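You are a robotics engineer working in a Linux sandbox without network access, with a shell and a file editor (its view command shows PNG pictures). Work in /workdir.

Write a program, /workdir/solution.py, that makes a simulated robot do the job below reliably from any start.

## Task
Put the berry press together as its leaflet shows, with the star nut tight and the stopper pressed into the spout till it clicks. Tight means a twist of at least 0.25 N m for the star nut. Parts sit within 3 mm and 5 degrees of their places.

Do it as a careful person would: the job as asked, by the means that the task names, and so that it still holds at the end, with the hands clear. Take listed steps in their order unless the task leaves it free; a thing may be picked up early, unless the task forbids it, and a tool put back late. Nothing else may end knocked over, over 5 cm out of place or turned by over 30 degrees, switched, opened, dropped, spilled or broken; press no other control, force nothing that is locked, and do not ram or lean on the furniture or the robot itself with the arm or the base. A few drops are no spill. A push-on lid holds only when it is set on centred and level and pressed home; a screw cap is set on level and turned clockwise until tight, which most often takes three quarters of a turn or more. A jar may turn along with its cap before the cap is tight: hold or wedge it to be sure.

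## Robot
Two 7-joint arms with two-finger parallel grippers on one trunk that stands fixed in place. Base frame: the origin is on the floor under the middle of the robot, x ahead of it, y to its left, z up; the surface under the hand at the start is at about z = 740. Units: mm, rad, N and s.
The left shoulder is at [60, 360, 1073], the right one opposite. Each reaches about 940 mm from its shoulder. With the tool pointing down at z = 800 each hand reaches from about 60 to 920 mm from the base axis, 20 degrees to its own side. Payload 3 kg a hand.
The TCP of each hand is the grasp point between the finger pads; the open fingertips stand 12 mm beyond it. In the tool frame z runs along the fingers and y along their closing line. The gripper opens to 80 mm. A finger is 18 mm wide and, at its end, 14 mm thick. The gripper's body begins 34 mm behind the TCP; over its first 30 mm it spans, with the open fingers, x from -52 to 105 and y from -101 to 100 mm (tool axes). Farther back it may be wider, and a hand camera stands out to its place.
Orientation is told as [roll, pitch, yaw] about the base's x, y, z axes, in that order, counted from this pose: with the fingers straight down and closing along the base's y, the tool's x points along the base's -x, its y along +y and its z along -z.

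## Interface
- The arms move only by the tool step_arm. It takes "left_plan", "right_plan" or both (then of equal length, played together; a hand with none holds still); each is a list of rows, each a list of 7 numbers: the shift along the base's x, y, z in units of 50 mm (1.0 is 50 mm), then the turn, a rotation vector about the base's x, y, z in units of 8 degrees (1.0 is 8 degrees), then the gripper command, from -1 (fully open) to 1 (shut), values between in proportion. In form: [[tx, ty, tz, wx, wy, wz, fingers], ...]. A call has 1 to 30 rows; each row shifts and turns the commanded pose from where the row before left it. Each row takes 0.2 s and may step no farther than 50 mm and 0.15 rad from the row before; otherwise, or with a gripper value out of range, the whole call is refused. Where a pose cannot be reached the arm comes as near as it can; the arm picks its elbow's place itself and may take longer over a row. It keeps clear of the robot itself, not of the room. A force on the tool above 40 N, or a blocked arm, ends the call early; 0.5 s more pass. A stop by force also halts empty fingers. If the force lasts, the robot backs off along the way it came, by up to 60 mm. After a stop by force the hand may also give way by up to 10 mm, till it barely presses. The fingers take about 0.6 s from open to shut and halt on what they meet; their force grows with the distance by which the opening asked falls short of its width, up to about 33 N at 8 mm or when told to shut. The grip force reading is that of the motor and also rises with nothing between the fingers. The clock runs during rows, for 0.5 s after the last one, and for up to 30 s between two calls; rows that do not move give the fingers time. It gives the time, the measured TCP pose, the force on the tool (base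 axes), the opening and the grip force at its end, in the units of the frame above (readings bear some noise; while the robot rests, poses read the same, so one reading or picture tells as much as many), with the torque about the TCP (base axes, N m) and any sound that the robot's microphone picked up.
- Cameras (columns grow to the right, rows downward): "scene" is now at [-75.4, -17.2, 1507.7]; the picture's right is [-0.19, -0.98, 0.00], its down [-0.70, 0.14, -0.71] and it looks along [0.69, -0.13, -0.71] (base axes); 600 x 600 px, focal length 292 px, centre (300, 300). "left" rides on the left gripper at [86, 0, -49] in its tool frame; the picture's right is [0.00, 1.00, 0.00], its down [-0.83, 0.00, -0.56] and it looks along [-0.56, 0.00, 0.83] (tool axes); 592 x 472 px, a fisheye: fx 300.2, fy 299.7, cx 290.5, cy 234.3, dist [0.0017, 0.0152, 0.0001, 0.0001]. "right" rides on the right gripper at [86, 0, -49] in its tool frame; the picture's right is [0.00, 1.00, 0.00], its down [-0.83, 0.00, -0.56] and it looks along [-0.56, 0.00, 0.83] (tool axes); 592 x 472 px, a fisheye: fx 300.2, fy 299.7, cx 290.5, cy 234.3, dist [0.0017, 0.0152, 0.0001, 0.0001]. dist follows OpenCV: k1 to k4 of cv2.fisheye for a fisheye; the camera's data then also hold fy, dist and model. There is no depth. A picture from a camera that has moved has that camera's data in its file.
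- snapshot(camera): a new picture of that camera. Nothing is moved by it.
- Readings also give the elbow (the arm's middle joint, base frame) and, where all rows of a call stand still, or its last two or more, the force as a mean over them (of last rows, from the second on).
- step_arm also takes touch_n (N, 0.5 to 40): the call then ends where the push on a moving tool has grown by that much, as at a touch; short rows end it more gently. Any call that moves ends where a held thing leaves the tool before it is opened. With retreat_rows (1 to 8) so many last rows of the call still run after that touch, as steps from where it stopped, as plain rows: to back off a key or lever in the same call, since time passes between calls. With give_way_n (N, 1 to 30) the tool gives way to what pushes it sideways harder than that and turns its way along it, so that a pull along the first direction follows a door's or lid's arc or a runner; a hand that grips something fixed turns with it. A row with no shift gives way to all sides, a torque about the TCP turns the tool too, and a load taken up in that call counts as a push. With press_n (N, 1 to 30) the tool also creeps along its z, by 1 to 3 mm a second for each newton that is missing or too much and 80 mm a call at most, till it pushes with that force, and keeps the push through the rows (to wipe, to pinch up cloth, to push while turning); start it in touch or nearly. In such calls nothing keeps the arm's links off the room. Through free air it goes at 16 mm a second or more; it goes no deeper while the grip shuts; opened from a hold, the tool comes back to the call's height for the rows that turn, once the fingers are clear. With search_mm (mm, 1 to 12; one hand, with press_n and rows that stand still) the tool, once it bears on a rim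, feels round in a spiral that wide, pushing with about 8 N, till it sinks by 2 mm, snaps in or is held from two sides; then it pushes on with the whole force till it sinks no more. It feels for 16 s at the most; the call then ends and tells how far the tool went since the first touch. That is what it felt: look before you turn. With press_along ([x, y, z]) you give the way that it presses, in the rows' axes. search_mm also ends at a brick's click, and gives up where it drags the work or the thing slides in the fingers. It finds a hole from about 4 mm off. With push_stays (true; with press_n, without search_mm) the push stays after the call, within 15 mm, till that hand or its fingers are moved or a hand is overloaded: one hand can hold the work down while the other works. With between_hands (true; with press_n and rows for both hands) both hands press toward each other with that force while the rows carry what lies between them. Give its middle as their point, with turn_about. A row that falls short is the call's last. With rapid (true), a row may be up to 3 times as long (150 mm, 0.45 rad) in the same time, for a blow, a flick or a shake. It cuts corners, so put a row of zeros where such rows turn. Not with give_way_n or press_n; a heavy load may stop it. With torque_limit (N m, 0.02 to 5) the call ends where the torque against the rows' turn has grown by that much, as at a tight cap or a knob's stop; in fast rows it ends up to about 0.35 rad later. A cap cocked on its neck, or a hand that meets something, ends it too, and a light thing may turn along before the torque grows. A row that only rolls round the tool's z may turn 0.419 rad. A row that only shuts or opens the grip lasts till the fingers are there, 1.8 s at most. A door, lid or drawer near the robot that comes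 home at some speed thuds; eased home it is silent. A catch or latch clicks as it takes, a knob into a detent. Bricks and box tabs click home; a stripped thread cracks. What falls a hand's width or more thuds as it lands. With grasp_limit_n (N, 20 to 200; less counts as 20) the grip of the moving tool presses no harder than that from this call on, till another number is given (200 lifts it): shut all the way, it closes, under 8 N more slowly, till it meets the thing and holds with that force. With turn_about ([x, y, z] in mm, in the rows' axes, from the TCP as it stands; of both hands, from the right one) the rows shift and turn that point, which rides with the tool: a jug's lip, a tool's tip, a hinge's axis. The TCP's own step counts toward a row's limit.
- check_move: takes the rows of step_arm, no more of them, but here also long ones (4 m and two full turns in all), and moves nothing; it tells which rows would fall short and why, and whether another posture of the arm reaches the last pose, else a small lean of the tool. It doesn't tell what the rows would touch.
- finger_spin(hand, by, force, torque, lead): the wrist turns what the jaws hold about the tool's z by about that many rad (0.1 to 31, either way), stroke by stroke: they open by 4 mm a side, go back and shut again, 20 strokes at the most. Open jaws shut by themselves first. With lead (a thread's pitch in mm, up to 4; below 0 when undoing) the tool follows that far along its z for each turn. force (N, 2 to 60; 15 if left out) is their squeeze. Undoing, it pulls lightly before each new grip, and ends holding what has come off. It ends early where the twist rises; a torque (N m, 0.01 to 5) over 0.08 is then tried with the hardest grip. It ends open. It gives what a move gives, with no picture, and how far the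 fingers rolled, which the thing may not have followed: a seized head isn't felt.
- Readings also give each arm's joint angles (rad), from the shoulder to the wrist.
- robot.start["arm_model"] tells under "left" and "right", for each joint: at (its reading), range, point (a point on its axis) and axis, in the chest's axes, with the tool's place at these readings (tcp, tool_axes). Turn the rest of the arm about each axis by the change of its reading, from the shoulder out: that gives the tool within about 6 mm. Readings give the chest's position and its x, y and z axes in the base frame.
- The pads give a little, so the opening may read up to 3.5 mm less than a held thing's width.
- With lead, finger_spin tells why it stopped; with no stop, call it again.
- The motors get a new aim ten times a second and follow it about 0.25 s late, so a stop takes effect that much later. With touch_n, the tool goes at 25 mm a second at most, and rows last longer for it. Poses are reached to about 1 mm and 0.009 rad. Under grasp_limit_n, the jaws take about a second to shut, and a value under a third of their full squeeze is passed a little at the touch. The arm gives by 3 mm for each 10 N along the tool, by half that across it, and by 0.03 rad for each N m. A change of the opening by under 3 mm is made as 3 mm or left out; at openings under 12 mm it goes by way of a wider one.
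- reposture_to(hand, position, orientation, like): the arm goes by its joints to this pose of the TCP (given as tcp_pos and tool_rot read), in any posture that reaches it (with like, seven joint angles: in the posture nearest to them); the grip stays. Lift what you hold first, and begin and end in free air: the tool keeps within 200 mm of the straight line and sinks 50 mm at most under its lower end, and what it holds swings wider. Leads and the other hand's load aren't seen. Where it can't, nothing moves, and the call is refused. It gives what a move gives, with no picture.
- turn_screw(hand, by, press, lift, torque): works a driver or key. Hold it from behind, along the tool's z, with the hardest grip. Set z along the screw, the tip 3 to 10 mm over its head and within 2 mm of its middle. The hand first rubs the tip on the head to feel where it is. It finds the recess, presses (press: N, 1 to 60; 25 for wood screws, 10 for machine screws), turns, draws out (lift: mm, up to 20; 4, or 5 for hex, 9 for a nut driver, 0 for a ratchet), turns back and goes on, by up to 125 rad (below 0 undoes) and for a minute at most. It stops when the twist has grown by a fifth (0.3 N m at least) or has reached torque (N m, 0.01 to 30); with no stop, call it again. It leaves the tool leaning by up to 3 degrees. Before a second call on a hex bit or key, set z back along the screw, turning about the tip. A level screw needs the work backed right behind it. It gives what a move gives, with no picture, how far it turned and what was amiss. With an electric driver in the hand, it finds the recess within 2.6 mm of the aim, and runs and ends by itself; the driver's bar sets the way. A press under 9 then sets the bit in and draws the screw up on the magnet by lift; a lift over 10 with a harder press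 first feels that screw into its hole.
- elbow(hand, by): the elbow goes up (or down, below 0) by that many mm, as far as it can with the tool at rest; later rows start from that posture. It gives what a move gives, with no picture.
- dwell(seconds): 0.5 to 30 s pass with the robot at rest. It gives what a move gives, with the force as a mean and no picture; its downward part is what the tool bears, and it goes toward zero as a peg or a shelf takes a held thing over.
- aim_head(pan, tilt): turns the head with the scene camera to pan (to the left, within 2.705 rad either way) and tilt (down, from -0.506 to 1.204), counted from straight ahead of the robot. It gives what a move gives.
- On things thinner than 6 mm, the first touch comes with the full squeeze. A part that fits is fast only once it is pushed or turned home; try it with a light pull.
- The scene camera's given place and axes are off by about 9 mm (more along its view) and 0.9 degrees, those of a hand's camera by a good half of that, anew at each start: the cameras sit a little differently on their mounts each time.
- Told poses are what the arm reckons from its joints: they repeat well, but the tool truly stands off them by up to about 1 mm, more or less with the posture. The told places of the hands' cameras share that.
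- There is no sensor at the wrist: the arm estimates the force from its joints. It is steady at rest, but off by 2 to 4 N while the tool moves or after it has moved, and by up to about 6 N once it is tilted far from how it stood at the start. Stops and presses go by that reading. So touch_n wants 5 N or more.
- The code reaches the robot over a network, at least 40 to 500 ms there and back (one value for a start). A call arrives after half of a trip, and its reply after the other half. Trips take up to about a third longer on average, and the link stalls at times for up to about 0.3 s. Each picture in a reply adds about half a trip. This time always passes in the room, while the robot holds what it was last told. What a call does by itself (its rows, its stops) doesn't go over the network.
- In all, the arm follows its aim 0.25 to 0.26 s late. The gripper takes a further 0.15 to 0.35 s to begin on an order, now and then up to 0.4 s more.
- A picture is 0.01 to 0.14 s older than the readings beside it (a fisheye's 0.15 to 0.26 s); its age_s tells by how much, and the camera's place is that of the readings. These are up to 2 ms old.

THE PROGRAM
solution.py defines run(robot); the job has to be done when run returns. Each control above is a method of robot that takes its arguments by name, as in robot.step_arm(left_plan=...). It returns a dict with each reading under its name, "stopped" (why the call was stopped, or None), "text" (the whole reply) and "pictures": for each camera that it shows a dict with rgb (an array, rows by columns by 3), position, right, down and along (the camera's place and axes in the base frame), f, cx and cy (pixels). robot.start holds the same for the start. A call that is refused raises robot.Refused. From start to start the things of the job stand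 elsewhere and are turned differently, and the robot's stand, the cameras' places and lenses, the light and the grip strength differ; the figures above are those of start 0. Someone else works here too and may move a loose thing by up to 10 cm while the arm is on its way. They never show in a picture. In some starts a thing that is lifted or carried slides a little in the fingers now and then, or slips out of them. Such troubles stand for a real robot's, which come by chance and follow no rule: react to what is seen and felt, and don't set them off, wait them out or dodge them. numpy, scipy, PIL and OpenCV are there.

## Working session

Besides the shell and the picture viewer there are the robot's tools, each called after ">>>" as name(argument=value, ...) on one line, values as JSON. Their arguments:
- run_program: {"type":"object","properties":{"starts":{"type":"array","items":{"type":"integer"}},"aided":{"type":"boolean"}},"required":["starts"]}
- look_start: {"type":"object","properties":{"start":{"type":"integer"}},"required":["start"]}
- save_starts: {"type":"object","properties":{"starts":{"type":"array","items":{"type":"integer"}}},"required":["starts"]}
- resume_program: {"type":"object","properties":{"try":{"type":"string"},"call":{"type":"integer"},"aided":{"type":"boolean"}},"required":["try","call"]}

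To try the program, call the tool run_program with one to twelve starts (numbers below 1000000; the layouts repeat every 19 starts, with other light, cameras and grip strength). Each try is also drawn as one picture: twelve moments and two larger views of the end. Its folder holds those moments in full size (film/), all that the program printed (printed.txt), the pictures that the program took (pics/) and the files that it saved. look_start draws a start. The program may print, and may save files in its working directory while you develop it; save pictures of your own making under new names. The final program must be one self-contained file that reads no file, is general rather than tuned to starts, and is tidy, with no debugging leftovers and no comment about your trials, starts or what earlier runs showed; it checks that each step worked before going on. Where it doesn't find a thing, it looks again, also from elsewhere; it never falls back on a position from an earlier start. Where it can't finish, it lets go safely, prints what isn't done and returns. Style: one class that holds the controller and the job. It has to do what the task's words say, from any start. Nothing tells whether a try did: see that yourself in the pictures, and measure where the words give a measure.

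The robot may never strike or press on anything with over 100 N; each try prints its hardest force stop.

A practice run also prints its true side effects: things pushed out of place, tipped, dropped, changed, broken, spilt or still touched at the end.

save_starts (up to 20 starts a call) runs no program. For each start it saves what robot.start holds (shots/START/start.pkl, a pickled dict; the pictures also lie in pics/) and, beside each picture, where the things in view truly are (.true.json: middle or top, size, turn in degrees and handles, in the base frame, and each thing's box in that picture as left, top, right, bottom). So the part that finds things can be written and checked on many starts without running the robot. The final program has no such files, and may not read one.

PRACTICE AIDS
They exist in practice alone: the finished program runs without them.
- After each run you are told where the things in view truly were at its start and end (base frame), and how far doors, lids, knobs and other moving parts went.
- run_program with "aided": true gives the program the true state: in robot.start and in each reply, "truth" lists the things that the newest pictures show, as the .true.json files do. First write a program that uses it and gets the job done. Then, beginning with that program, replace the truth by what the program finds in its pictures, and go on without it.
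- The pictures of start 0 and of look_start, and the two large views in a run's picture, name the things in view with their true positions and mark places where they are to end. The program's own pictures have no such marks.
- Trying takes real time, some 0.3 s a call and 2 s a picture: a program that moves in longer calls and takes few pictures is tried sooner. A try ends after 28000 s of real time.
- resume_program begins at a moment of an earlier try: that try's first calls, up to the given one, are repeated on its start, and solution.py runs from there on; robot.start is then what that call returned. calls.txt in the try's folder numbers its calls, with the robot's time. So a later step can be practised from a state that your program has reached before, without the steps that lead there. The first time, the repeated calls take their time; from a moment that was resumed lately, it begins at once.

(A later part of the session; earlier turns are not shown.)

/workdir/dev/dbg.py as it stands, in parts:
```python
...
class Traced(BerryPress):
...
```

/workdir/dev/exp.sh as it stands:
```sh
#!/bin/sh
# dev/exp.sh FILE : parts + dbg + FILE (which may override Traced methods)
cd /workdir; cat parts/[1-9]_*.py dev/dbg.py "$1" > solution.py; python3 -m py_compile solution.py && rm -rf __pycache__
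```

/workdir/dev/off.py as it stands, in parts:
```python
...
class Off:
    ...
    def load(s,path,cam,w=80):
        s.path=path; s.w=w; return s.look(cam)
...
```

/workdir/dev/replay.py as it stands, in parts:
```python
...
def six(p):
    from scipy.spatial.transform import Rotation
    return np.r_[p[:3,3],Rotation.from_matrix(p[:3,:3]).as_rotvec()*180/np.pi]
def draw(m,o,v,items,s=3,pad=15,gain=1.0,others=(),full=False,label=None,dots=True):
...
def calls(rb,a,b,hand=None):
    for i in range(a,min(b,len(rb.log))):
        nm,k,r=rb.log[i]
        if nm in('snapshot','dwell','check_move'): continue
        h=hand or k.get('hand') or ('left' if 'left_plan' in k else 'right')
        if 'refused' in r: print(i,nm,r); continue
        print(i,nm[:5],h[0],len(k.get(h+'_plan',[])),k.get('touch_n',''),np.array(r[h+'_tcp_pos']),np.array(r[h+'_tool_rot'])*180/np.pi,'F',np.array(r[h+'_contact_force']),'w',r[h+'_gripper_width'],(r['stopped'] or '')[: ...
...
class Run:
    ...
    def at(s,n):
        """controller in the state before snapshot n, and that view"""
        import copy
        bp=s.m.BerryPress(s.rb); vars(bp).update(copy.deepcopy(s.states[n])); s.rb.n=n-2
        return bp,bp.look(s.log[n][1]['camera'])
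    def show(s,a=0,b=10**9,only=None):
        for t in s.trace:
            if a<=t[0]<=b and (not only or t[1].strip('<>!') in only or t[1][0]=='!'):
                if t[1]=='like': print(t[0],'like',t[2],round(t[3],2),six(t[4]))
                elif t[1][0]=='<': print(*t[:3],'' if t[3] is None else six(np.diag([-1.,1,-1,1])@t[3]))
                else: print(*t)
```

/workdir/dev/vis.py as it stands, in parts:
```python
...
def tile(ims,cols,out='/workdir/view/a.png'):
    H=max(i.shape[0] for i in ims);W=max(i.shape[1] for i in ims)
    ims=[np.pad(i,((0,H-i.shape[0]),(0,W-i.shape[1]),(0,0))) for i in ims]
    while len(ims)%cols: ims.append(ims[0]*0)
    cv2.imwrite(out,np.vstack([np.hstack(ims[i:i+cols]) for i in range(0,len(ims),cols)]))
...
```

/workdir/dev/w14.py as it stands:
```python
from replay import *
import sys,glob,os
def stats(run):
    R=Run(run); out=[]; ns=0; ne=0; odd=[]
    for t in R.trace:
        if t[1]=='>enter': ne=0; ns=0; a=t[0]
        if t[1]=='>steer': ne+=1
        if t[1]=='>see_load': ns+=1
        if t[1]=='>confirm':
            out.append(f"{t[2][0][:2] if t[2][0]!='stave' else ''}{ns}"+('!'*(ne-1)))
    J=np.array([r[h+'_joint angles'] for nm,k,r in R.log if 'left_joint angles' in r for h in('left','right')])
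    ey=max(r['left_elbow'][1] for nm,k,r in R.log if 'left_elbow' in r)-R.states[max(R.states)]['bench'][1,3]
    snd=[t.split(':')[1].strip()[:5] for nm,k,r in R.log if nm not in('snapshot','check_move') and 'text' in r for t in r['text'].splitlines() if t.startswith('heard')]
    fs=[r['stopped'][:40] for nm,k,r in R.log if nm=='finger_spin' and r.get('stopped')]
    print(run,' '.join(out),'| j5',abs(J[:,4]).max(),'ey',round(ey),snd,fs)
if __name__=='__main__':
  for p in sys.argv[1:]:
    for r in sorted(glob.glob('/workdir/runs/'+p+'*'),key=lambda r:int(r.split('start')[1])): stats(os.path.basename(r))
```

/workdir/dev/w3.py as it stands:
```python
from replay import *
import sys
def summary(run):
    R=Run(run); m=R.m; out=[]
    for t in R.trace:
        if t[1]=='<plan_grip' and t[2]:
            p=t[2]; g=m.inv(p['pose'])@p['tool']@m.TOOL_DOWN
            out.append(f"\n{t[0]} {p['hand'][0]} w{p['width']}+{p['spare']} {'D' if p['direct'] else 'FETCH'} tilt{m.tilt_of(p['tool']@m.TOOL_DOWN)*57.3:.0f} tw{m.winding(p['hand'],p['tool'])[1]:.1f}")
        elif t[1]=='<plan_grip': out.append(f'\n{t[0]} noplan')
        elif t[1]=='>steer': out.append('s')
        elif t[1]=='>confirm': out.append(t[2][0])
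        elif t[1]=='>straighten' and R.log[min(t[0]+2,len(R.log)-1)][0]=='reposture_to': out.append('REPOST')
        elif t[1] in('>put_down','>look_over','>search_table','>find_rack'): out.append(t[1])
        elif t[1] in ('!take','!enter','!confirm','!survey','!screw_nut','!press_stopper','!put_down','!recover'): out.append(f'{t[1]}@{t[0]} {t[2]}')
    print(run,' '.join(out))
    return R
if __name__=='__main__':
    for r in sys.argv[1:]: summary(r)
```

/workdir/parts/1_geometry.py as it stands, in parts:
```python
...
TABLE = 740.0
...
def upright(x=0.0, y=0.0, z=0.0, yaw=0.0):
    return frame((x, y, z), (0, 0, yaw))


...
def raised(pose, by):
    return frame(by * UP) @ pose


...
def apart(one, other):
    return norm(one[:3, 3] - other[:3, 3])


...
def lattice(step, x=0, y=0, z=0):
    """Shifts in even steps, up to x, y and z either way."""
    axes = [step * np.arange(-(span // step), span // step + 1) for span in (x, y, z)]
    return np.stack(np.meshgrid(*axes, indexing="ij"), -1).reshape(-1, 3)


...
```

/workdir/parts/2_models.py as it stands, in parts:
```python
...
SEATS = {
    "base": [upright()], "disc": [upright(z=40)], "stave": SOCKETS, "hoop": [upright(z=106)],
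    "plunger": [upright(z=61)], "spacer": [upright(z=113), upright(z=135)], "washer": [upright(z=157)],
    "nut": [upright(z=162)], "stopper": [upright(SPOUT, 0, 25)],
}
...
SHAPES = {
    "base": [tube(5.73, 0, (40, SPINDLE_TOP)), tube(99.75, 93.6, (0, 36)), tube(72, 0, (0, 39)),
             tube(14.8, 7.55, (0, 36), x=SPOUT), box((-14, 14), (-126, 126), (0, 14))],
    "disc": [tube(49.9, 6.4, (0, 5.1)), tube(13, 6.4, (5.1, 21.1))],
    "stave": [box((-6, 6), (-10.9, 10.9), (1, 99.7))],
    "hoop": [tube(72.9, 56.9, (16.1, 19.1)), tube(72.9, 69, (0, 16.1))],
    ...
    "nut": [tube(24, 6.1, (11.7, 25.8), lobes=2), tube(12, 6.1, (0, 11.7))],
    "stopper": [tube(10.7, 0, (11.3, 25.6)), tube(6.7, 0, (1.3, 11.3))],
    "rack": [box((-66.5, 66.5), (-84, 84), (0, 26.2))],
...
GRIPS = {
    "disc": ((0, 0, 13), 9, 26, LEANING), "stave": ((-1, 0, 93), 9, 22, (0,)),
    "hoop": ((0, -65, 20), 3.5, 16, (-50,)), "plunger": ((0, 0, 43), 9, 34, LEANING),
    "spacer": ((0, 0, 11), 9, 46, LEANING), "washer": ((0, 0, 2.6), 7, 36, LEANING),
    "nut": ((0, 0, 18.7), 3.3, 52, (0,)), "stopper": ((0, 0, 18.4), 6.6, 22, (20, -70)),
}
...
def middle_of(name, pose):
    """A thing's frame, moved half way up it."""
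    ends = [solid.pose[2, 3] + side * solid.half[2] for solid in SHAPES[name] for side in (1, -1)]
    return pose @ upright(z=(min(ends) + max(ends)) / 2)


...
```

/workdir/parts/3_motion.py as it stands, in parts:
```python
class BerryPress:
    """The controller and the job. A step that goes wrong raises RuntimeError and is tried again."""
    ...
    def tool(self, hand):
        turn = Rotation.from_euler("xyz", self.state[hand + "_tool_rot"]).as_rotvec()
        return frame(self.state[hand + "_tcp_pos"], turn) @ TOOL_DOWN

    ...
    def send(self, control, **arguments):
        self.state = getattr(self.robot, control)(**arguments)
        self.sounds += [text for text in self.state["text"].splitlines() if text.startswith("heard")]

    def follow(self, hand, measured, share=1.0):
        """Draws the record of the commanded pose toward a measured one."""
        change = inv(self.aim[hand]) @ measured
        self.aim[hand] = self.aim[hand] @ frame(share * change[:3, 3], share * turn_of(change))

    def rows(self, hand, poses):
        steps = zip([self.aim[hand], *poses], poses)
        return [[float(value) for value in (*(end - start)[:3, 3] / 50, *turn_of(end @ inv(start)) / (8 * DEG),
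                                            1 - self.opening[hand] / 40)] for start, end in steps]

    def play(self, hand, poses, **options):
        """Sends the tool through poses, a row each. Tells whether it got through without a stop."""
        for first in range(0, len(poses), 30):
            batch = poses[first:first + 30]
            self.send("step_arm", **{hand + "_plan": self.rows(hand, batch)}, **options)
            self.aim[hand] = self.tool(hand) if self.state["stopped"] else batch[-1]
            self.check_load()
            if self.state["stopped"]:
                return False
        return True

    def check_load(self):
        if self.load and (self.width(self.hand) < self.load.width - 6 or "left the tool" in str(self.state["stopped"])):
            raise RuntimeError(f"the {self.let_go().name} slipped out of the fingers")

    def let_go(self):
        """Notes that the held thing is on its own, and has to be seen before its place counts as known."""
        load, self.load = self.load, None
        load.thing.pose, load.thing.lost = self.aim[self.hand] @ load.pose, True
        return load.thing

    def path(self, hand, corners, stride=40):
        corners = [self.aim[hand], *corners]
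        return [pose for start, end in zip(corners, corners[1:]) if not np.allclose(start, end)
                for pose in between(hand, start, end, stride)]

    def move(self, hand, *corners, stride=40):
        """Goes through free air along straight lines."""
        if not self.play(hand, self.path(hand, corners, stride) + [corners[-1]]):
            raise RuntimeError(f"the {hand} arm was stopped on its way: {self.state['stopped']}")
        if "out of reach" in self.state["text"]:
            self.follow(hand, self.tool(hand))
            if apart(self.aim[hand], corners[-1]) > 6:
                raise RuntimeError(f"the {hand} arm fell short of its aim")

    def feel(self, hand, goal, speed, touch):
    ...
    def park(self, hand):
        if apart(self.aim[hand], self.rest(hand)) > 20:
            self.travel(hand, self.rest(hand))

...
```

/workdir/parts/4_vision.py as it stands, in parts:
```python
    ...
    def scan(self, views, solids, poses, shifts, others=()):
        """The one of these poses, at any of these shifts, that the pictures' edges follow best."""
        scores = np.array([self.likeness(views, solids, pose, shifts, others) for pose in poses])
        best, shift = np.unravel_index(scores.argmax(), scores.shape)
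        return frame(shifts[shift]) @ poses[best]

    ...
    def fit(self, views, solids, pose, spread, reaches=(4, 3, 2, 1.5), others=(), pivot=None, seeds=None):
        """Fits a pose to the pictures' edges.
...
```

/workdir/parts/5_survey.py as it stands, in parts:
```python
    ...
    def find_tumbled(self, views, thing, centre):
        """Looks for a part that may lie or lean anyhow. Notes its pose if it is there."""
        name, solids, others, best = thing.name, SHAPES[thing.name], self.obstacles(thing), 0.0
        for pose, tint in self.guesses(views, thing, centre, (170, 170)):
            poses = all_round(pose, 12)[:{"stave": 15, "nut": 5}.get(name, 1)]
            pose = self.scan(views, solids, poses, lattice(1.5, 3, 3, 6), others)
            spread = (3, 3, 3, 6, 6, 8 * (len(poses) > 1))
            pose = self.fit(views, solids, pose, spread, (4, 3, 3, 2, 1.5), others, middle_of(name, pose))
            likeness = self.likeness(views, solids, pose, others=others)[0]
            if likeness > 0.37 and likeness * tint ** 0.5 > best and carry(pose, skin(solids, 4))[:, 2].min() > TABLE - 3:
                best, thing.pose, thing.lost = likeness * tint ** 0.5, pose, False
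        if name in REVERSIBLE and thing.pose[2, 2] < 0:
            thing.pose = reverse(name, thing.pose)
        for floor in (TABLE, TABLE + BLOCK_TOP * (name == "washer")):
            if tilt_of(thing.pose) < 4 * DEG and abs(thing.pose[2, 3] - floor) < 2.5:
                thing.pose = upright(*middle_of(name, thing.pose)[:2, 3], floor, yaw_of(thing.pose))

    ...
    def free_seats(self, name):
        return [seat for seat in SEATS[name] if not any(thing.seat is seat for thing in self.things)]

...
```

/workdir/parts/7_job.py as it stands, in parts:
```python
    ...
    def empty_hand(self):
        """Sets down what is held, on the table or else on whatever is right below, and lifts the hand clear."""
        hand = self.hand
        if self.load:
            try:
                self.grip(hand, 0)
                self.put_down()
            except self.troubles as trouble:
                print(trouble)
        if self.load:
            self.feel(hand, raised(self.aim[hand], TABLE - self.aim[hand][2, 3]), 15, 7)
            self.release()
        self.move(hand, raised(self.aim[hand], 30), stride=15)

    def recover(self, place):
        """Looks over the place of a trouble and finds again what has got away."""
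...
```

```bash
cd /workdir/dev; python3 w3.py 026_start3 026_start8 026_start9 | grep -E '!|FETCH|noplan|put_down|^026' | cut -c1-200; cat > w17.py <<'EOF'
from replay import *
R=Run('026_start1'); m=R.m; calls(R.rb,99,103); R.show(101,153,['find_tumbled','like','refine']) if 0 else None
calls(R.rb,122,133)
ims=[]
for n in [n for n in sorted(R.states) if 101<n<156][:14]:
    bp,v=R.at(n); nx=R.states[min(k for k in R.states if k>(122 if n<131 else 152))]
    th=[t for t in nx['things'] if t.name=='stave' and t.slot is None and t.seat is None]
    ims.append(draw(m,bp,v,[(m.SHAPES['stave'],t.pose) for t in th],s=280,pad=40,label=n)); print(n,[six(t.pose) for t in th])
tile(ims,6)
EOF
python3 w17.py | cut -c1-200
```

```text
026_start3 >find_rack 
48 l w26+18 D tilt0 tw0.1 !enter@58 the disc slipped out of the fingers >look_over 
494 l w52+18 FETCH tilt10 tw0.1 >put_down 
026_start8 >find_rack 
422 r w46+18 D tilt0 tw-0.0 !take@425 the spacer is not where it was >look_over 
026_start9 >find_rack 
386 r w46+18 D tilt0 tw0.0 !enter@396 the spacer slipped out of the fingers >look_over 
101 step_ l 19  [671.  297.4 901.8] [ 0.29  0.11 -8.14] F [ 1.2 -0.2 -1. ] w 0.0 stopped in row 4 (left hand):  
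102 step_ l 3  [670.5 297.5 931.6] [ 0.29  0.11 -8.02] F [-0.5 -0.3 -1.1] w 0.0  
124 step_ l 12  [679.8 323.8 901.4] [0.29 0.63 0.  ] F [ 0.7  0.3 -1.1] w 40.0  
127 step_ l 3  [680.7 325.  885.1] [-0.11 -0.29  1.49] F [-0.2 -0.1  0. ] w 40.0  
128 step_ l 11 8 [680.9 324.8 860.6] [-0.11 -0.29  1.49] F [ 1.2 -0.3  1. ] w 40.0  
129 step_ l 1  [681.  324.8 860.7] [-0.11 -0.29  1.49] F [ 1.4 -0.4  1.1] w 0.0  
130 step_ l 1  [681.  324.9 860.7] [-0.11 -0.29  1.49] F [ 1.4 -0.3  1.1] w 40.0  
131 step_ l 5  [680.7 324.8 901. ] [-0.11 -0.29  1.49] F [ 0.5 -0.1 -2.5] w 40.0  
132 step_ l 3  [680.4 324.7 930.8] [-0.11 -0.29  1.49] F [ 0.4 -0.2 -0.8] w 40.0  
106 [array([678.22, 323.82, 759.34,   0.3 ,   0.67,   0.09])]
110 [array([678.22, 323.82, 759.34,   0.3 ,   0.67,   0.09])]
114 [array([678.22, 323.82, 759.34,   0.3 ,   0.67,   0.09])]
118 [array([678.22, 323.82, 759.34,   0.3 ,   0.67,   0.09])]
122 [array([678.22, 323.82, 759.34,   0.3 ,   0.67,   0.09])]
126 [array([678.22, 323.82, 759.34,   0.3 ,   0.67,   0.09])]
136 [array([677.9 , 324.39, 745.96,   0.54,   1.01,   1.87])]
140 [array([677.9 , 324.39, 745.96,   0.54,   1.01,   1.87])]
144 [array([677.9 , 324.39, 745.96,   0.54,   1.01,   1.87])]
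148 [array([677.9 , 324.39, 745.96,   0.54,   1.01,   1.87])]
152 [array([677.9 , 324.39, 745.96,   0.54,   1.01,   1.87])]
```

View /workdir/view/a.png

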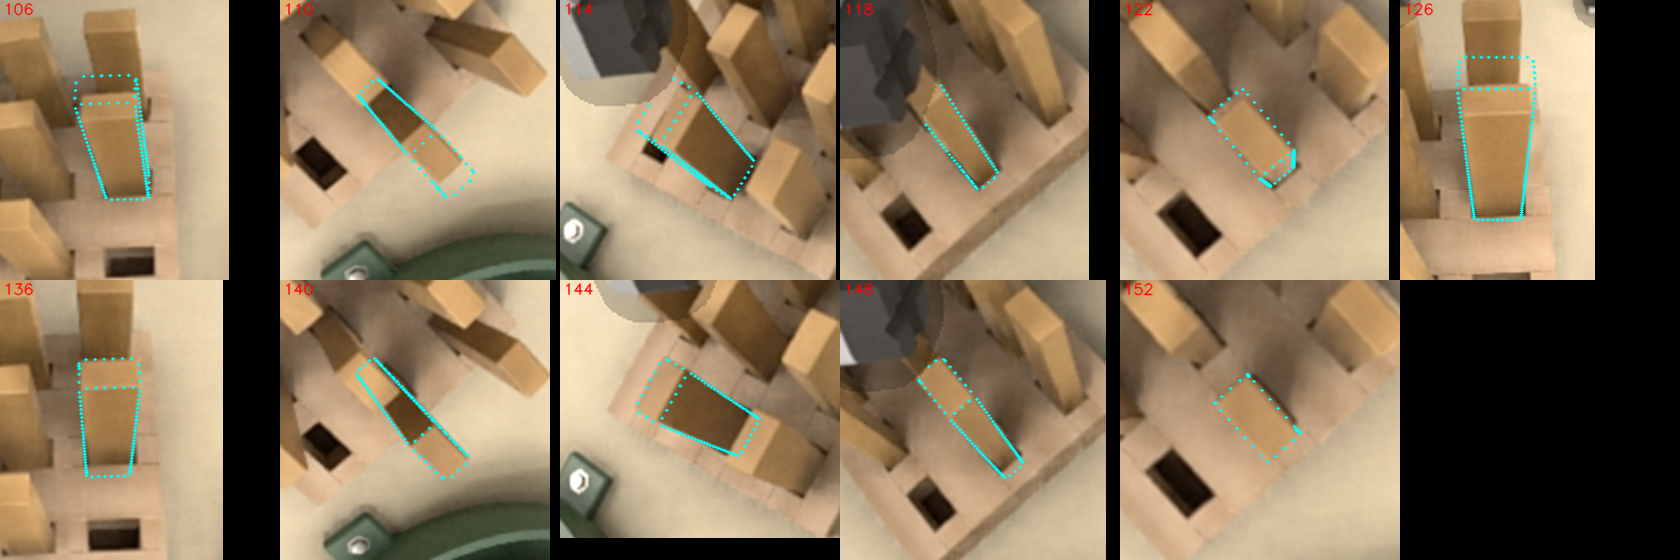

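```bash
cd /workdir; cat > dev/sub.py <<'EOF'
def sub(p,a,b):
    import glob; p=glob.glob(f'/workdir/parts/{p}_*.py')[0]
    s=open(p).read(); assert s.count(a)==1,(p,a,s.count(a)); open(p,'w').write(s.replace(a,b))
def block(p,start,end,new):
    import glob; p=glob.glob(f'/workdir/parts/{p}_*.py')[0]
    s=open(p).read(); a=s.index(start); b=s.index(end,a+1) if end else len(s); open(p,'w').write(s[:a]+new+s[b:])
EOF
cd dev; python3 - <<'EOF'
from sub import *
sub(2,'(11.3, 25.6)','(11.3, 26)')
sub(3,'''            self.aim[hand] = self.tool(hand) if self.state["stopped"] else batch[-1]
            self.check_load()
            if self.state["stopped"]:
''','''            cut_short = self.state["stopped"] or "out of reach" in self.state["text"]
            self.aim[hand] = self.tool(hand) if cut_short else batch[-1]
            self.check_load()
            if cut_short:
''')
sub(3,'''        if not self.play(hand, self.path(hand, corners, stride) + [corners[-1]]):
            raise RuntimeError(f"the {hand} arm was stopped on its way: {self.state['stopped']}")
        if "out of reach" in self.state["text"]:
            self.follow(hand, self.tool(hand))
            if apart(self.aim[hand], corners[-1]) > 6:
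                raise RuntimeError(f"the {hand} arm fell short of its aim")
''','''        self.play(hand, self.path(hand, corners, stride) + [corners[-1]])
        if self.state["stopped"] or apart(self.aim[hand], corners[-1]) > 6:
            raise RuntimeError(f"the {hand} arm did not get to its aim: {self.state['stopped'] or 'out of reach'}")
''')
sub(7,'''        self.move(hand, raised(self.aim[hand], 30), stride=15)

    def recover''','''        self.play(hand, self.path(hand, [raised(self.aim[hand], 30)], 15))

    def recover''')
sub(5,'''            pose = self.fit(views, solids, pose, spread, (4, 3, 3, 2, 1.5), others, middle_of(name, pose))
''','''            for reach, steps in ((0, (4, 3, 3)), (20, (3, 2, 1.5))):
                pose = self.scan(views, solids, [pose], lattice(1, z=reach) @ pose[:3, :3].T, others)
                pose = self.fit(views, solids, pose, spread, steps, others, middle_of(name, pose))
''')
EOF
cat > w18.py <<'EOF'
from replay import *
R=Run('026_start1'); m=R.m
got=[R.at(n) for n in (106,110,114,118,122)]; bp=got[-1][0]; vs=[v for _,v in got]
th=[t for t in bp.things if t.lost][0]; t0=time.time()
for k in range(3):
    th.lost=True; bp.find_tumbled(vs,th,th.pose[:3,3]); print(six(th.pose),th.lost,time.time()-t0)
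EOF
python3 w18.py
cat > drop.py <<'EOF'


def take(s, name, mouths):
    """test only: arms a deliberate drop"""
    if not hasattr(s, 'drops'):
        s.rng = np.random.default_rng(int(s.robot.start['left_tcp_pos'][0] * 10) + SEED)
        s.drops = {n: ({int(k) for k in s.rng.choice(12, STAVES, replace=False)} if n == 'stave' else {int(s.rng.integers(1 + (n == 'spacer')))} if s.rng.random() < ODDS else set()) for n in GRIPS}
    old_take(s, name, mouths)
    k = len(SEATS[name]) - len(s.free_seats(name))
    s.drop_in = s.rng.random() if k in s.drops[name] else None
    s.drops[name].discard(k)


def play(s, hand, poses, **options):
    k = getattr(s, 'drop_in', None)
    if k is None or not s.load or s.hand != hand or len(poses) < 6 or options: return BerryPress.play(s, hand, poses, **options)
    s.drop_in = None; k = 1 + int(k * (min(len(poses), 30) - 4)); batch = poses[:k + 3]; rows = s.rows(hand, batch)
    for row in rows[k:]: row[6] = 1 - min(80, s.load.width + 14) / 40
    s.send('step_arm', **{hand + '_plan': rows}); s.aim[hand] = s.tool(hand); s.opening[hand] = min(80, s.load.width + 14)
    thing = s.let_go()
    raise RuntimeError(f'test drop of the {thing.name} at {thing.pose[:3, 3].round()}')


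old_take = Traced.take
Traced.take, Traced.play = take, play
SEED, STAVES, ODDS = 0, 2, 0.4
EOF
cat > e4.py <<'EOF'


def assemble(s):
    s.bench = upright(560, -110, TABLE); s.opening['left'] = 0
    print(s.state['left_joint angles']); s.park('left'); print(s.state['left_joint angles'], s.state['left_tcp_pos'], s.state['text'][:300])
Traced.assemble = assemble
EOF
./exp.sh dev/e4.py; sed -n 594,600p ../runs/026_start11/calls.txt | cut -c1-100
```

```text
[678.36 324.07 746.82   0.37   0.45   1.28] False 20.467991828918457
[ 677.98  324.03  746.88   -1.09    0.53 -179.07] False 39.26859641075134
[ 679.72  325.33  746.93    0.58    1.81 -178.78] False 61.013962745666504
594 1226.6 s check_move
595 1227.0 s check_move
596 1227.4 s check_move
597 1229.0 s step_arm
598 1230.5 s step_arm
599 1231.6 s step_arm
600 1232.9 s step_arm
```

>>> resume_program(try="026_start11", call=597)

```text
start 11: the program ran to its end; ended at 1238 s after 3 calls; force stops 0; side effects: none; picture: runs/027_start11/film.png
truly, at the start (base frame, mm): oak stave middle [535.0, 240.0, 796.0], turned -100.0 degrees; oak stave middle [528.0, 200.0, 796.0], turned -100.0 degrees; oak stave middle [521.0, 161.0, 796.0], turned -100.0 degrees; oak stave middle [514.0, 122.0, 796.0], turned -100.0 degrees; oak stave middle [577.0, 232.0, 796.0], turned -100.0 degrees; oak stave middle [569.0, 193.0, 796.0], turned -100.0 degrees; oak stave middle [562.0, 154.0, 796.0], turned -100.0 degrees; oak stave middle [555.0, 114.0, 796.0], turned -100.0 degrees; oak stave middle [618.0, 225.0, 796.0], turned -100.0 degrees; oak stave middle [611.0, 185.0, 796.0], turned -100.0 degrees; oak stave middle [604.0, 146.0, 796.0], turned -100.0 degrees; oak stave middle [596.0, 107.0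, 796.0], turned -100.0 degrees; drain disc middle [456.0, -267.0, 750.0], turned -155.0 degrees; beech plunger middle [421.0, -440.0, 766.0], turned -125.0 degrees; basket hoop middle [633.0, -348.0, 749.0], turned -97.0 degrees; walnut spacer middle [776.0, -386.0, 751.0], turned -161.0 degrees
truly, at the end (base frame, mm): oak stave middle [560.0, -51.0, 812.0], turned 180.0 degrees; oak stave middle [612.0, -80.0, 812.0], turned 120.0 degrees; oak stave middle [500.0, -110.0, 812.0], turned -90.0 degrees; oak stave middle [590.0, -162.0, 812.0], turned 30.0 degrees; oak stave middle [590.0, -58.0, 812.0], turned 150.0 degrees; oak stave middle [508.0, -80.0, 812.0], turned -120.0 degrees; oak stave middle [612.0, -140.0, 812.0], turned 61.0 degrees; oak stave middle [530.0, -162.0, 812.0], turned -30.0 degrees; oak stave middle [530.0, -58.0, 812.0], turned -148.0 degrees; oak stave middle [620.0, -110.0, 812.0], turned 90.0 degrees; oak stave middle [508.0, -140.0, 812.0], turned -59.0 degrees; oak stave middle [560.0, -170.0, 812.0], turned 180.0 degrees; drain disc middle [560.0, -110.0, 790.0], turned -140.0 degrees; beech plunger middle [560.0, -110.0, 827.0], turned -80.0 degrees; basket hoop middle [559.0, -111.0, 856.0], turned -68.0 degrees; walnut spacer middle [560.0, -111.0, 886.0], turned -146.0 degrees
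[0.799, 0.705, 0.304, 1.665, 2.398, -0.576, -2.07]
[0.101, -0.234, 0.005, 2.178, -0.003, 1.196, 0.101] [540.0, 309.9, 1129.3] time_s: 1238.3
left_tcp_pos: [540.0, 309.9, 1129.3]
left_tool_rot: [0.004, -0.002, -0.006]
left_contact_force: [-0.1, -0.1, -0.5]
left_torque: [-0.01, 0.01, -0.13]
left_gripper_width: 0.0
left_grasp_force: 24.7
left_joint angles: [0.101, -0.234, 0.005, 2.178, -0.003, 1.196, 0.101]
left_elbow: [66.9,
```

```bash
cd /workdir; dev/exp.sh dev/drop.py
```

```text
(no output)
```

>>> run_program(starts=[11,12,13,14,15,16,17,18], aided=true)

```text
start 11: the program ran to its end; ended at 1052 s after 542 calls; force stops 0; side effects: none; picture: runs/028_start11/film.png
truly, at the start (base frame, mm): oak stave middle [535.0, 240.0, 796.0], turned -100.0 degrees; oak stave middle [528.0, 200.0, 796.0], turned -100.0 degrees; oak stave middle [521.0, 161.0, 796.0], turned -100.0 degrees; oak stave middle [514.0, 122.0, 796.0], turned -100.0 degrees; oak stave middle [577.0, 232.0, 796.0], turned -100.0 degrees; oak stave middle [569.0, 193.0, 796.0], turned -100.0 degrees; oak stave middle [562.0, 154.0, 796.0], turned -100.0 degrees; oak stave middle [555.0, 114.0, 796.0], turned -100.0 degrees; oak stave middle [618.0, 225.0, 796.0], turned -100.0 degrees; oak stave middle [611.0, 185.0, 796.0], turned -100.0 degrees; oak stave middle [604.0, 146.0, 796.0], turned -100.0 degrees; oak stave middle [596.0, 107.0, 796.0], turned -100.0 degrees; drain disc middle [456.0, -267.0, 750.0], turned -155.0 degrees; beech plunger middle [421.0, -440.0, 766.0], turned -125.0 degrees; basket hoop middle [633.0, -348.0, 749.0], turned -97.0 degrees; walnut spacer middle [776.0, -386.0, 751.0], turned -161.0 degrees
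truly, at the end (base frame, mm): oak stave middle [401.0, -229.0, 790.0], turned 120.0 degrees; oak stave middle [528.0, -92.0, 819.0], turned -120.0 degrees; oak stave middle [500.0, -110.0, 812.0], turned -90.0 degrees; oak stave middle [590.0, -162.0, 812.0], turned 30.0 degrees; oak stave middle [577.0, 237.0, 796.0], turned -101.0 degrees; oak stave middle [612.0, -80.0, 812.0], turned 120.0 degrees; oak stave middle [612.0, -141.0, 812.0], turned 60.0 degrees; oak stave middle [530.0, -162.0, 812.0], turned -30.0 degrees; oak stave middle [619.0, 230.0, 796.0], turned -101.0 degrees; oak stave middle [596.0, -110.0, 819.0], turned 90.0 degrees; oak stave middle [508.0, -140.0, 812.0], turned -60.0 degrees; oak stave middle [560.0, -170.0, 812.0], turned 180.0 degrees; drain disc middle [560.0, -110.0, 790.0], turned -134.0 degrees; beech plunger middle [421.0, -440.0, 766.0], turned -125.0 degrees; basket hoop middle [633.0, -348.0, 749.0], turned -97.0 degrees; walnut spacer middle [776.0, -386.0, 751.0], turned -161.0 degrees
Trouble: test drop of the disc at [ 560. -110.  935.].
Trouble: test drop of the stave at [613. 105. 799.].
Trouble: test drop of the stave at [553. 119. 799.].
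Trouble: the stave does not sit in its place.
Trouble: the left arm did not get to its aim: out of reach.
Trouble: the left arm did not get to its aim: out of reach.
Trouble: the left arm did not get to its aim: out of reach.
Trouble: the left arm did not get to its aim: out of reach.
Trouble: the left arm did not get to its aim: out of reach.
Trouble: the left arm did not get to its aim: out of reach.
Trouble: the left arm did not get to its aim: out of reach.
Trouble: the left arm did not get to its aim: out of reach.
Not done: stave, hoop, plunger, spacer, washer, nut, stopper.

start 12: the program ran to its end; ended at 2138 s after 1281 calls; force stops 0; side effects: none; picture: runs/028_start12/film.png
truly, at the start (base frame, mm): oak stave middle [560.0, 424.0, 796.0], turned -102.0 degrees; oak stave middle [552.0, 385.0, 796.0], turned -102.0 degrees; oak stave middle [544.0, 346.0, 796.0], turned -102.0 degrees; oak stave middle [536.0, 307.0, 796.0], turned -102.0 degrees; oak stave middle [601.0, 416.0, 796.0], turned -102.0 degrees; oak stave middle [593.0, 377.0, 796.0], turned -102.0 degrees; oak stave middle [585.0, 338.0, 796.0], turned -102.0 degrees; oak stave middle [577.0, 298.0, 796.0], turned -102.0 degrees; oak stave middle [642.0, 407.0, 796.0], turned -102.0 degrees; oak stave middle [634.0, 368.0, 796.0], turned -102.0 degrees; oak stave middle [626.0, 329.0, 796.0], turned -102.0 degrees; oak stave middle [618.0, 290.0, 796.0], turned -102.0 degrees; drain disc middle [391.0, -76.0, 750.0], turned -65.0 degrees; beech plunger middle [362.0, -223.0, 766.0], turned 3.0 degrees; basket hoop middle [600.0, -130.0, 749.0], turned -175.0 degrees; walnut spacer middle [455.0, -340.0, 751.0], turned 178.0 degrees
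truly, at the end (base frame, mm): oak stave middle [562.0, 120.0, 812.0], turned 120.0 degrees; oak stave middle [458.0, 120.0, 812.0], turned -120.0 degrees; oak stave middle [540.0, 38.0, 812.0], turned -150.0 degrees; oak stave middle [480.0, 38.0, 812.0], turned -30.0 degrees; oak stave middle [540.0, 142.0, 812.0], turned 151.0 degrees; oak stave middle [570.0, 90.0, 812.0], turned 90.0 degrees; oak stave middle [450.0, 90.0, 812.0], turned 90.0 degrees; oak stave middle [510.0, 30.0, 812.0], turned 179.0 degrees; oak stave middle [480.0, 142.0, 812.0], turned 30.0 degrees; oak stave middle [562.0, 60.0, 812.0], turned 60.0 degrees; oak stave middle [458.0, 60.0, 812.0], turned 120.0 degrees; drain disc middle [509.0, 90.0, 790.0], turned -23.0 degrees; beech plunger middle [510.0, 90.0, 827.0], turned 41.0 degrees; basket hoop middle [511.0, 89.0, 856.0], turned -162.0 degrees; walnut spacer middle [510.0, 89.0, 886.0], turned -138.0 degrees; walnut spacer middle [510.0, 90.0, 864.0], turned -81.0 degrees
Trouble: the disc is not where it was.
Trouble: test drop of the stave at [516. 143. 909.].
Trouble: test drop of the stave at [449.  90. 792.].
Trouble: the stave slipped out of the fingers.
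Trouble: the stave does not sit in its place.
Trouble: the stave is not where it was.
Trouble: the stave slipped out of the fingers.
Trouble: the stave does not sit in its place.
Trouble: the stave is not where it was.
Trouble: test drop of the plunger at [ 419. -101.  841.].
Trouble: test drop of the nut at [475.  83. 946.].
Trouble: there is no room to put the nut down.
there is no room to put the nut down
Trouble: there is no room to put the nut down.
there is no room to put the nut down
Trouble: there is no room to put the nut down.
there is no room to put the nut down
Trouble: there is no room to put the nut down.
there is no room to put the nut down
Trouble: there is no room to put the nut down.
there is no room to put the nut down
Trouble: there is no room to put the nut down.
there is no room to put the nut down
Trouble: there is no room to put the nut down.
there is no room to put the nut down
Not done: nut, stopper.

start 13: the program ran to its end; ended at 1282 s after 630 calls; force stops 0; side effects: none; picture: runs/028_start13/film.png
truly, at the start (base frame, mm): oak stave middle [479.0, 253.0, 796.0], turned -61.0 degrees; oak stave middle [498.0, 218.0, 796.0], turned -61.0 degrees; oak stave middle [517.0, 183.0, 796.0], turned -61.0 degrees; oak stave middle [537.0, 148.0, 796.0], turned -61.0 degrees; oak stave middle [516.0, 273.0, 796.0], turned -61.0 degrees; oak stave middle [535.0, 238.0, 796.0], turned -61.0 degrees; oak stave middle [554.0, 203.0, 796.0], turned -61.0 degrees; oak stave middle [573.0, 168.0, 796.0], turned -61.0 degrees; oak stave middle [552.0, 293.0, 796.0], turned -61.0 degrees; oak stave middle [572.0, 258.0, 796.0], turned -61.0 degrees; oak stave middle [591.0, 223.0, 796.0], turned -61.0 degrees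; oak stave middle [610.0, 188.0, 796.0], turned -61.0 degrees; drain disc middle [381.0, -220.0, 750.0], turned -15.0 degrees; beech plunger middle [277.0, -437.0, 766.0], turned 178.0 degrees; basket hoop middle [565.0, -218.0, 749.0], turned -88.0 degrees; walnut spacer middle [410.0, -356.0, 751.0], turned 43.0 degrees
truly, at the end (base frame, mm): oak stave middle [520.0, -10.0, 812.0], turned 90.0 degrees; oak stave middle [490.0, -62.0, 812.0], turned 30.0 degrees; oak stave middle [460.0, -70.0, 812.0], turned -180.0 degrees; oak stave middle [430.0, -62.0, 812.0], turned -30.0 degrees; oak stave middle [512.0, 20.0, 812.0], turned 120.0 degrees; oak stave middle [408.0, 20.0, 812.0], turned -120.0 degrees; oak stave middle [400.0, -10.0, 812.0], turned -90.0 degrees; oak stave middle [408.0, -40.0, 812.0], turned -60.0 degrees; oak stave middle [490.0, 42.0, 812.0], turned 150.0 degrees; oak stave middle [430.0, 42.0, 812.0], turned -150.0 degrees; oak stave middle [512.0, -40.0, 812.0], turned 60.0 degrees; drain disc middle [460.0, -10.0, 790.0], turned 16.0 degrees; beech plunger middle [460.0, -9.0, 827.0], turned -122.0 degrees; basket hoop middle [460.0, -10.0, 856.0], turned -59.0 degrees; walnut spacer middle [460.0, -11.0, 864.0], turned 89.0 degrees; walnut spacer middle [460.0, -10.0, 886.0], turned -174.0 degrees
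Trouble: test drop of the stave at [428. -63. 792.].
Trouble: test drop of the stave at [491.  42. 799.].
The press is put together.

start 14: the program ran to its end; ended at 1778 s after 1055 calls; force stops 0; side effects: none; picture: runs/028_start14/film.png
truly, at the start (base frame, mm): oak stave middle [625.0, 296.0, 796.0], turned -128.0 degrees; oak stave middle [600.0, 265.0, 796.0], turned -128.0 degrees; oak stave middle [576.0, 233.0, 796.0], turned -128.0 degrees; oak stave middle [551.0, 202.0, 796.0], turned -128.0 degrees; oak stave middle [658.0, 270.0, 796.0], turned -128.0 degrees; oak stave middle [634.0, 239.0, 796.0], turned -128.0 degrees; oak stave middle [609.0, 207.0, 796.0], turned -128.0 degrees; oak stave middle [584.0, 176.0, 796.0], turned -128.0 degrees; oak stave middle [691.0, 245.0, 796.0], turned -128.0 degrees; oak stave middle [667.0, 213.0, 796.0], turned -128.0 degrees; oak stave middle [642.0, 182.0, 796.0], turned -128.0 degrees; oak stave middle [617.0, 150.0, 796.0], turned -128.0 degrees; drain disc middle [493.0, -240.0, 750.0], turned -72.0 degrees; beech plunger middle [454.0, -396.0, 766.0], turned -147.0 degrees; basket hoop middle [662.0, -245.0, 749.0], turned -12.0 degrees; walnut spacer middle [691.0, -104.0, 751.0], turned 21.0 degrees
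truly, at the end (base frame, mm): oak stave middle [560.0, 48.0, 812.0], turned 180.0 degrees; oak stave middle [500.0, -10.0, 812.0], turned -91.0 degrees; oak stave middle [620.0, -10.0, 812.0], turned 90.0 degrees; oak stave middle [508.0, -40.0, 812.0], turned -60.0 degrees; oak stave middle [589.0, 40.0, 812.0], turned 150.0 degrees; oak stave middle [611.0, 19.0, 812.0], turned 120.0 degrees; oak stave middle [613.0, -40.0, 812.0], turned 60.0 degrees; oak stave middle [530.0, -62.0, 812.0], turned -30.0 degrees; oak stave middle [531.0, 40.0, 812.0], turned -150.0 degrees; oak stave middle [510.0, 19.0, 812.0], turned -120.0 degrees; oak stave middle [591.0, -64.0, 812.0], turned 30.0 degrees; oak stave middle [560.0, -70.0, 812.0], turned 180.0 degrees; drain disc middle [561.0, -10.0, 790.0], turned -59.0 degrees; beech plunger middle [560.0, -10.0, 827.0], turned -97.0 degrees; basket hoop middle [560.0, -16.0, 856.0], turned 15.0 degrees; walnut spacer middle [560.0, -10.0, 864.0], turned -73.0 degrees
Trouble: test drop of the stave at [641. 169. 799.].
Trouble: test drop of the stave at [511.  25. 879.].
Trouble: the stave slipped out of the fingers.
Trouble: the stave slipped out of the fingers.
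Trouble: test drop of the hoop at [559. -10. 875.].
Trouble: test drop of the plunger at [560. -10. 936.].
Trouble: test drop of the spacer at [669. -87. 870.].
Trouble: the spacer slipped out of the fingers.
Trouble: test drop of the nut at [467.  28. 889.].
Trouble: there is no room to put the nut down.
there is no room to put the nut down
Trouble: there is no room to put the nut down.
there is no room to put the nut down
Trouble: there is no room to put the nut down.
there is no room to put the nut down
Trouble: there is no room to put the nut down.
there is no room to put the nut down
Trouble: there is no room to put the nut down.
there is no room to put the nut down
Trouble: there is no room to put the nut down.
there is no room to put the nut down
Trouble: the nut is not where it was.
Not done: nut, stopper.

start 15: the program ran to its end; ended at 1695 s after 1014 calls; force stops 0; side effects: none; picture: runs/028_start15/film.png
truly, at the start (base frame, mm): oak stave middle [597.0, 261.0, 796.0], turned -66.0 degrees; oak stave middle [613.0, 225.0, 796.0], turned -66.0 degrees; oak stave middle [630.0, 188.0, 796.0], turned -66.0 degrees; oak stave middle [646.0, 152.0, 796.0], turned -66.0 degrees; oak stave middle [635.0, 278.0, 796.0], turned -66.0 degrees; oak stave middle [651.0, 242.0, 796.0], turned -66.0 degrees; oak stave middle [668.0, 205.0, 796.0], turned -66.0 degrees; oak stave middle [684.0, 169.0, 796.0], turned -66.0 degrees; oak stave middle [673.0, 296.0, 796.0], turned -66.0 degrees; oak stave middle [690.0, 259.0, 796.0], turned -66.0 degrees; oak stave middle [706.0, 223.0, 796.0], turned -66.0 degrees; oak stave middle [723.0, 186.0, 796.0], turned -66.0 degrees; drain disc middle [382.0, -135.0, 750.0], turned -37.0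 degrees; beech plunger middle [501.0, -454.0, 766.0], turned -18.0 degrees; basket hoop middle [625.0, -217.0, 749.0], turned -79.0 degrees; walnut spacer middle [491.0, -154.0, 751.0], turned -87.0 degrees
truly, at the end (base frame, mm): oak stave middle [612.0, 20.0, 812.0], turned 120.0 degrees; oak stave middle [620.0, -10.0, 812.0], turned 90.0 degrees; oak stave middle [508.0, -40.0, 812.0], turned -58.0 degrees; oak stave middle [530.0, -62.0, 812.0], turned -30.0 degrees; oak stave middle [590.0, 42.0, 812.0], turned 150.0 degrees; oak stave middle [500.0, -10.0, 812.0], turned 90.0 degrees; oak stave middle [560.0, -70.0, 812.0], turned 0.0 degrees; oak stave middle [508.0, 20.0, 812.0], turned -120.0 degrees; oak stave middle [612.0, -40.0, 812.0], turned 60.0 degrees; oak stave middle [590.0, -62.0, 812.0], turned -151.0 degrees; oak stave middle [560.0, 50.0, 812.0], turned 180.0 degrees; oak stave middle [530.0, 41.0, 812.0], turned -150.0 degrees; drain disc middle [560.0, -11.0, 790.0], turned -52.0 degrees; beech plunger middle [560.0, -11.0, 827.0], turned 29.0 degrees; basket hoop middle [560.0, -10.0, 856.0], turned -17.0 degrees; walnut spacer middle [560.0, -11.0, 864.0], turned 23.0 degrees
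Trouble: the stave slipped out of the fingers.
Trouble: the stave slipped out of the fingers.
Trouble: test drop of the stave at [500.  -9. 850.].
Trouble: test drop of the stave at [626. -10. 799.].
Trouble: the right arm did not get to its aim: out of reach.
Trouble: test drop of the hoop at [ 623. -203.  836.].
Trouble: test drop of the spacer at [542. -46. 946.].
Trouble: test drop of the washer at [561.  -9. 935.].
Trouble: no hand can get at the washer.
Trouble: no hand can get at the washer.
Trouble: no hand can get at the washer.
Trouble: no hand can get at the washer.
Trouble: no hand can get at the washer.
Trouble: no hand can get at the washer.
Trouble: no hand can get at the washer.
Not done: washer, nut, stopper.

start 16: the program ran to its end; ended at 1591 s after 756 calls; force stops 0; side effects: none; picture: runs/028_start16/film.png
truly, at the start (base frame, mm): oak stave middle [562.0, 208.0, 796.0], turned -51.0 degrees; oak stave middle [587.0, 177.0, 796.0], turned -51.0 degrees; oak stave middle [613.0, 146.0, 796.0], turned -51.0 degrees; oak stave middle [638.0, 115.0, 796.0], turned -51.0 degrees; oak stave middle [595.0, 234.0, 796.0], turned -51.0 degrees; oak stave middle [620.0, 203.0, 796.0], turned -51.0 degrees; oak stave middle [645.0, 172.0, 796.0], turned -51.0 degrees; oak stave middle [670.0, 141.0, 796.0], turned -51.0 degrees; oak stave middle [627.0, 261.0, 796.0], turned -51.0 degrees; oak stave middle [653.0, 230.0, 796.0], turned -51.0 degrees; oak stave middle [678.0, 199.0, 796.0], turned -51.0 degrees; oak stave middle [703.0, 168.0, 796.0], turned -51.0 degrees; drain disc middle [431.0, -202.0, 750.0], turned 31.0 degrees; beech plunger middle [580.0, -446.0, 766.0], turned -89.0 degrees; basket hoop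 middle [632.0, -231.0, 749.0], turned -66.0 degrees; walnut spacer middle [770.0, -340.0, 751.0], turned -93.0 degrees
truly, at the end (base frame, mm): oak stave middle [508.0, 20.0, 812.0], turned -120.0 degrees; oak stave middle [590.0, -62.0, 812.0], turned 30.0 degrees; oak stave middle [560.0, -70.0, 812.0], turned 180.0 degrees; oak stave middle [530.0, -63.0, 812.0], turned -30.0 degrees; oak stave middle [612.0, 20.0, 812.0], turned 120.0 degrees; oak stave middle [612.0, -40.0, 812.0], turned -120.0 degrees; oak stave middle [500.0, -10.0, 812.0], turned -90.0 degrees; oak stave middle [508.0, -40.0, 812.0], turned -60.0 degrees; oak stave middle [590.0, 42.0, 812.0], turned 150.0 degrees; oak stave middle [530.0, 42.0, 812.0], turned -150.0 degrees; oak stave middle [620.0, -10.0, 812.0], turned 90.0 degrees; drain disc middle [560.0, -10.0, 790.0], turned 45.0 degrees; beech plunger middle [560.0, -10.0, 827.0], turned -34.0 degrees; basket hoop middle [560.0, -10.0, 856.0], turned -37.0 degrees; walnut spacer middle [560.0, -10.0, 886.0], turned -63.0 degrees; walnut spacer middle [560.0, -10.0, 864.0], turned -35.0 degrees
Trouble: test drop of the stave at [581. 113. 799.].
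Trouble: test drop of the stave at [572.  72. 853.].
Trouble: test drop of the plunger at [ 573. -304.  825.].
Trouble: test drop of the washer at [534.  13. 947.].
The press is put together.

start 17: the program ran to its end; ended at 1672 s after 1024 calls; force stops 0; side effects: none; picture: runs/028_start17/film.png
truly, at the start (base frame, mm): oak stave middle [619.0, 403.0, 796.0], turned -106.0 degrees; oak stave middle [608.0, 364.0, 796.0], turned -106.0 degrees; oak stave middle [596.0, 326.0, 796.0], turned -106.0 degrees; oak stave middle [585.0, 287.0, 796.0], turned -106.0 degrees; oak stave middle [659.0, 391.0, 796.0], turned -106.0 degrees; oak stave middle [648.0, 352.0, 796.0], turned -106.0 degrees; oak stave middle [637.0, 314.0, 796.0], turned -106.0 degrees; oak stave middle [626.0, 276.0, 796.0], turned -106.0 degrees; oak stave middle [700.0, 379.0, 796.0], turned -106.0 degrees; oak stave middle [688.0, 341.0, 796.0], turned -106.0 degrees; oak stave middle [677.0, 302.0, 796.0], turned -106.0 degrees; oak stave middle [666.0, 264.0, 796.0], turned -106.0 degrees; drain disc middle [429.0, -58.0, 750.0], turned -55.0 degrees; beech plunger middle [439.0, -335.0, 766.0], turned 122.0 degrees; basket hoop middle [609.0, -174.0, 749.0], turned -97.0 degrees; walnut spacer middle [685.0, -320.0, 751.0], turned 12.0 degrees
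truly, at the end (base frame, mm): oak stave middle [560.0, 150.0, 812.0], turned 180.0 degrees; oak stave middle [617.0, 93.0, 813.0], turned 90.0 degrees; oak stave middle [504.0, 93.0, 813.0], turned 90.0 degrees; oak stave middle [560.0, 33.0, 812.0], turned 180.0 degrees; oak stave middle [612.0, 120.0, 812.0], turned 120.0 degrees; oak stave middle [508.0, 120.0, 812.0], turned -120.0 degrees; oak stave middle [590.0, 39.0, 812.0], turned -151.0 degrees; oak stave middle [531.0, 39.0, 812.0], turned -29.0 degrees; oak stave middle [590.0, 142.0, 812.0], turned 150.0 degrees; oak stave middle [529.0, 142.0, 812.0], turned 29.0 degrees; oak stave middle [609.0, 61.0, 812.0], turned 60.0 degrees; oak stave middle [511.0, 61.0, 812.0], turned -60.0 degrees; drain disc middle [560.0, 90.0, 790.0], turned -55.0 degrees; beech plunger middle [560.0, 90.0, 827.0], turned 74.0 degrees; basket hoop middle [560.0, 73.0, 843.0], turned -118.0 degrees; walnut spacer middle [560.0, 89.0, 886.0], turned 45.0 degrees
Trouble: test drop of the stave at [515. 131. 844.].
Trouble: test drop of the stave at [561. 181. 826.].
Trouble: test drop of the plunger at [560.  89. 936.].
Trouble: test drop of the washer at [545. 139. 948.].
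Trouble: no hand can get at the washer.
Trouble: no hand can get at the washer.
Trouble: no hand can get at the washer.
Trouble: the fingers missed the washer.
Trouble: no hand can get at the washer.
Trouble: the washer has shifted in the fingers.
The press is put together.

start 18: the program ran to its end; ended at 1527 s after 1313 calls; force stops 0; side effects: none; picture: runs/028_start18/film.png
truly, at the start (base frame, mm): oak stave middle [677.0, 468.0, 796.0], turned -103.0 degrees; oak stave middle [669.0, 429.0, 796.0], turned -103.0 degrees; oak stave middle [660.0, 390.0, 796.0], turned -103.0 degrees; oak stave middle [651.0, 351.0, 796.0], turned -103.0 degrees; oak stave middle [718.0, 459.0, 796.0], turned -103.0 degrees; oak stave middle [710.0, 420.0, 796.0], turned -103.0 degrees; oak stave middle [701.0, 381.0, 796.0], turned -103.0 degrees; oak stave middle [692.0, 342.0, 796.0], turned -103.0 degrees; oak stave middle [759.0, 450.0, 796.0], turned -103.0 degrees; oak stave middle [751.0, 411.0, 796.0], turned -103.0 degrees; oak stave middle [742.0, 372.0, 796.0], turned -103.0 degrees; oak stave middle [733.0, 333.0, 796.0], turned -103.0 degrees; drain disc middle [487.0, -53.0, 750.0], turned -161.0 degrees; beech plunger middle [517.0, -271.0, 766.0], turned 33.0 degrees; basket hoop middle [721.0, -54.0, 749.0], turned -128.0 degrees; walnut spacer middle [925.0, -174.0, 751.0], turned -29.0 degrees
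truly, at the end (base frame, mm): oak stave middle [662.0, 170.0, 812.0], turned 120.0 degrees; oak stave middle [558.0, 170.0, 812.0], turned -119.0 degrees; oak stave middle [640.0, 88.0, 812.0], turned -150.0 degrees; oak stave middle [580.0, 89.0, 812.0], turned -30.0 degrees; oak stave middle [610.0, 200.0, 812.0], turned 180.0 degrees; oak stave middle [670.0, 140.0, 812.0], turned 90.0 degrees; oak stave middle [550.0, 140.0, 812.0], turned -90.0 degrees; oak stave middle [610.0, 80.0, 812.0], turned 179.0 degrees; oak stave middle [640.0, 192.0, 812.0], turned 150.0 degrees; oak stave middle [580.0, 192.0, 812.0], turned -150.0 degrees; oak stave middle [662.0, 110.0, 812.0], turned 60.0 degrees; oak stave middle [558.0, 110.0, 812.0], turned -60.0 degrees; drain disc middle [610.0, 140.0, 790.0], turned -161.0 degrees; beech plunger middle [610.0, 140.0, 827.0], turned 18.0 degrees; basket hoop middle [610.0, 140.0, 856.0], turned -38.0 degrees; walnut spacer middle [925.0, -174.0, 751.0], turned -29.0 degrees
Trouble: test drop of the stave at [677. 290. 799.].
Trouble: test drop of the stave at [578. 218. 879.].
Trouble: test drop of the hoop at [714. -41. 835.].
Trouble: the hoop slipped out of the fingers.
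Trouble: test drop of the plunger at [ 533. -199.  801.].
Trouble: no hand can get at the spacer.
Trouble: no hand can get at the spacer.
Trouble: no hand can get at the spacer.
Trouble: no hand can get at the spacer.
Trouble: no hand can get at the spacer.
Trouble: no hand can get at the spacer.
Trouble: no hand can get at the spacer.
Trouble: no hand can get at the spacer.
Not done: spacer, washer, nut, stopper.
```

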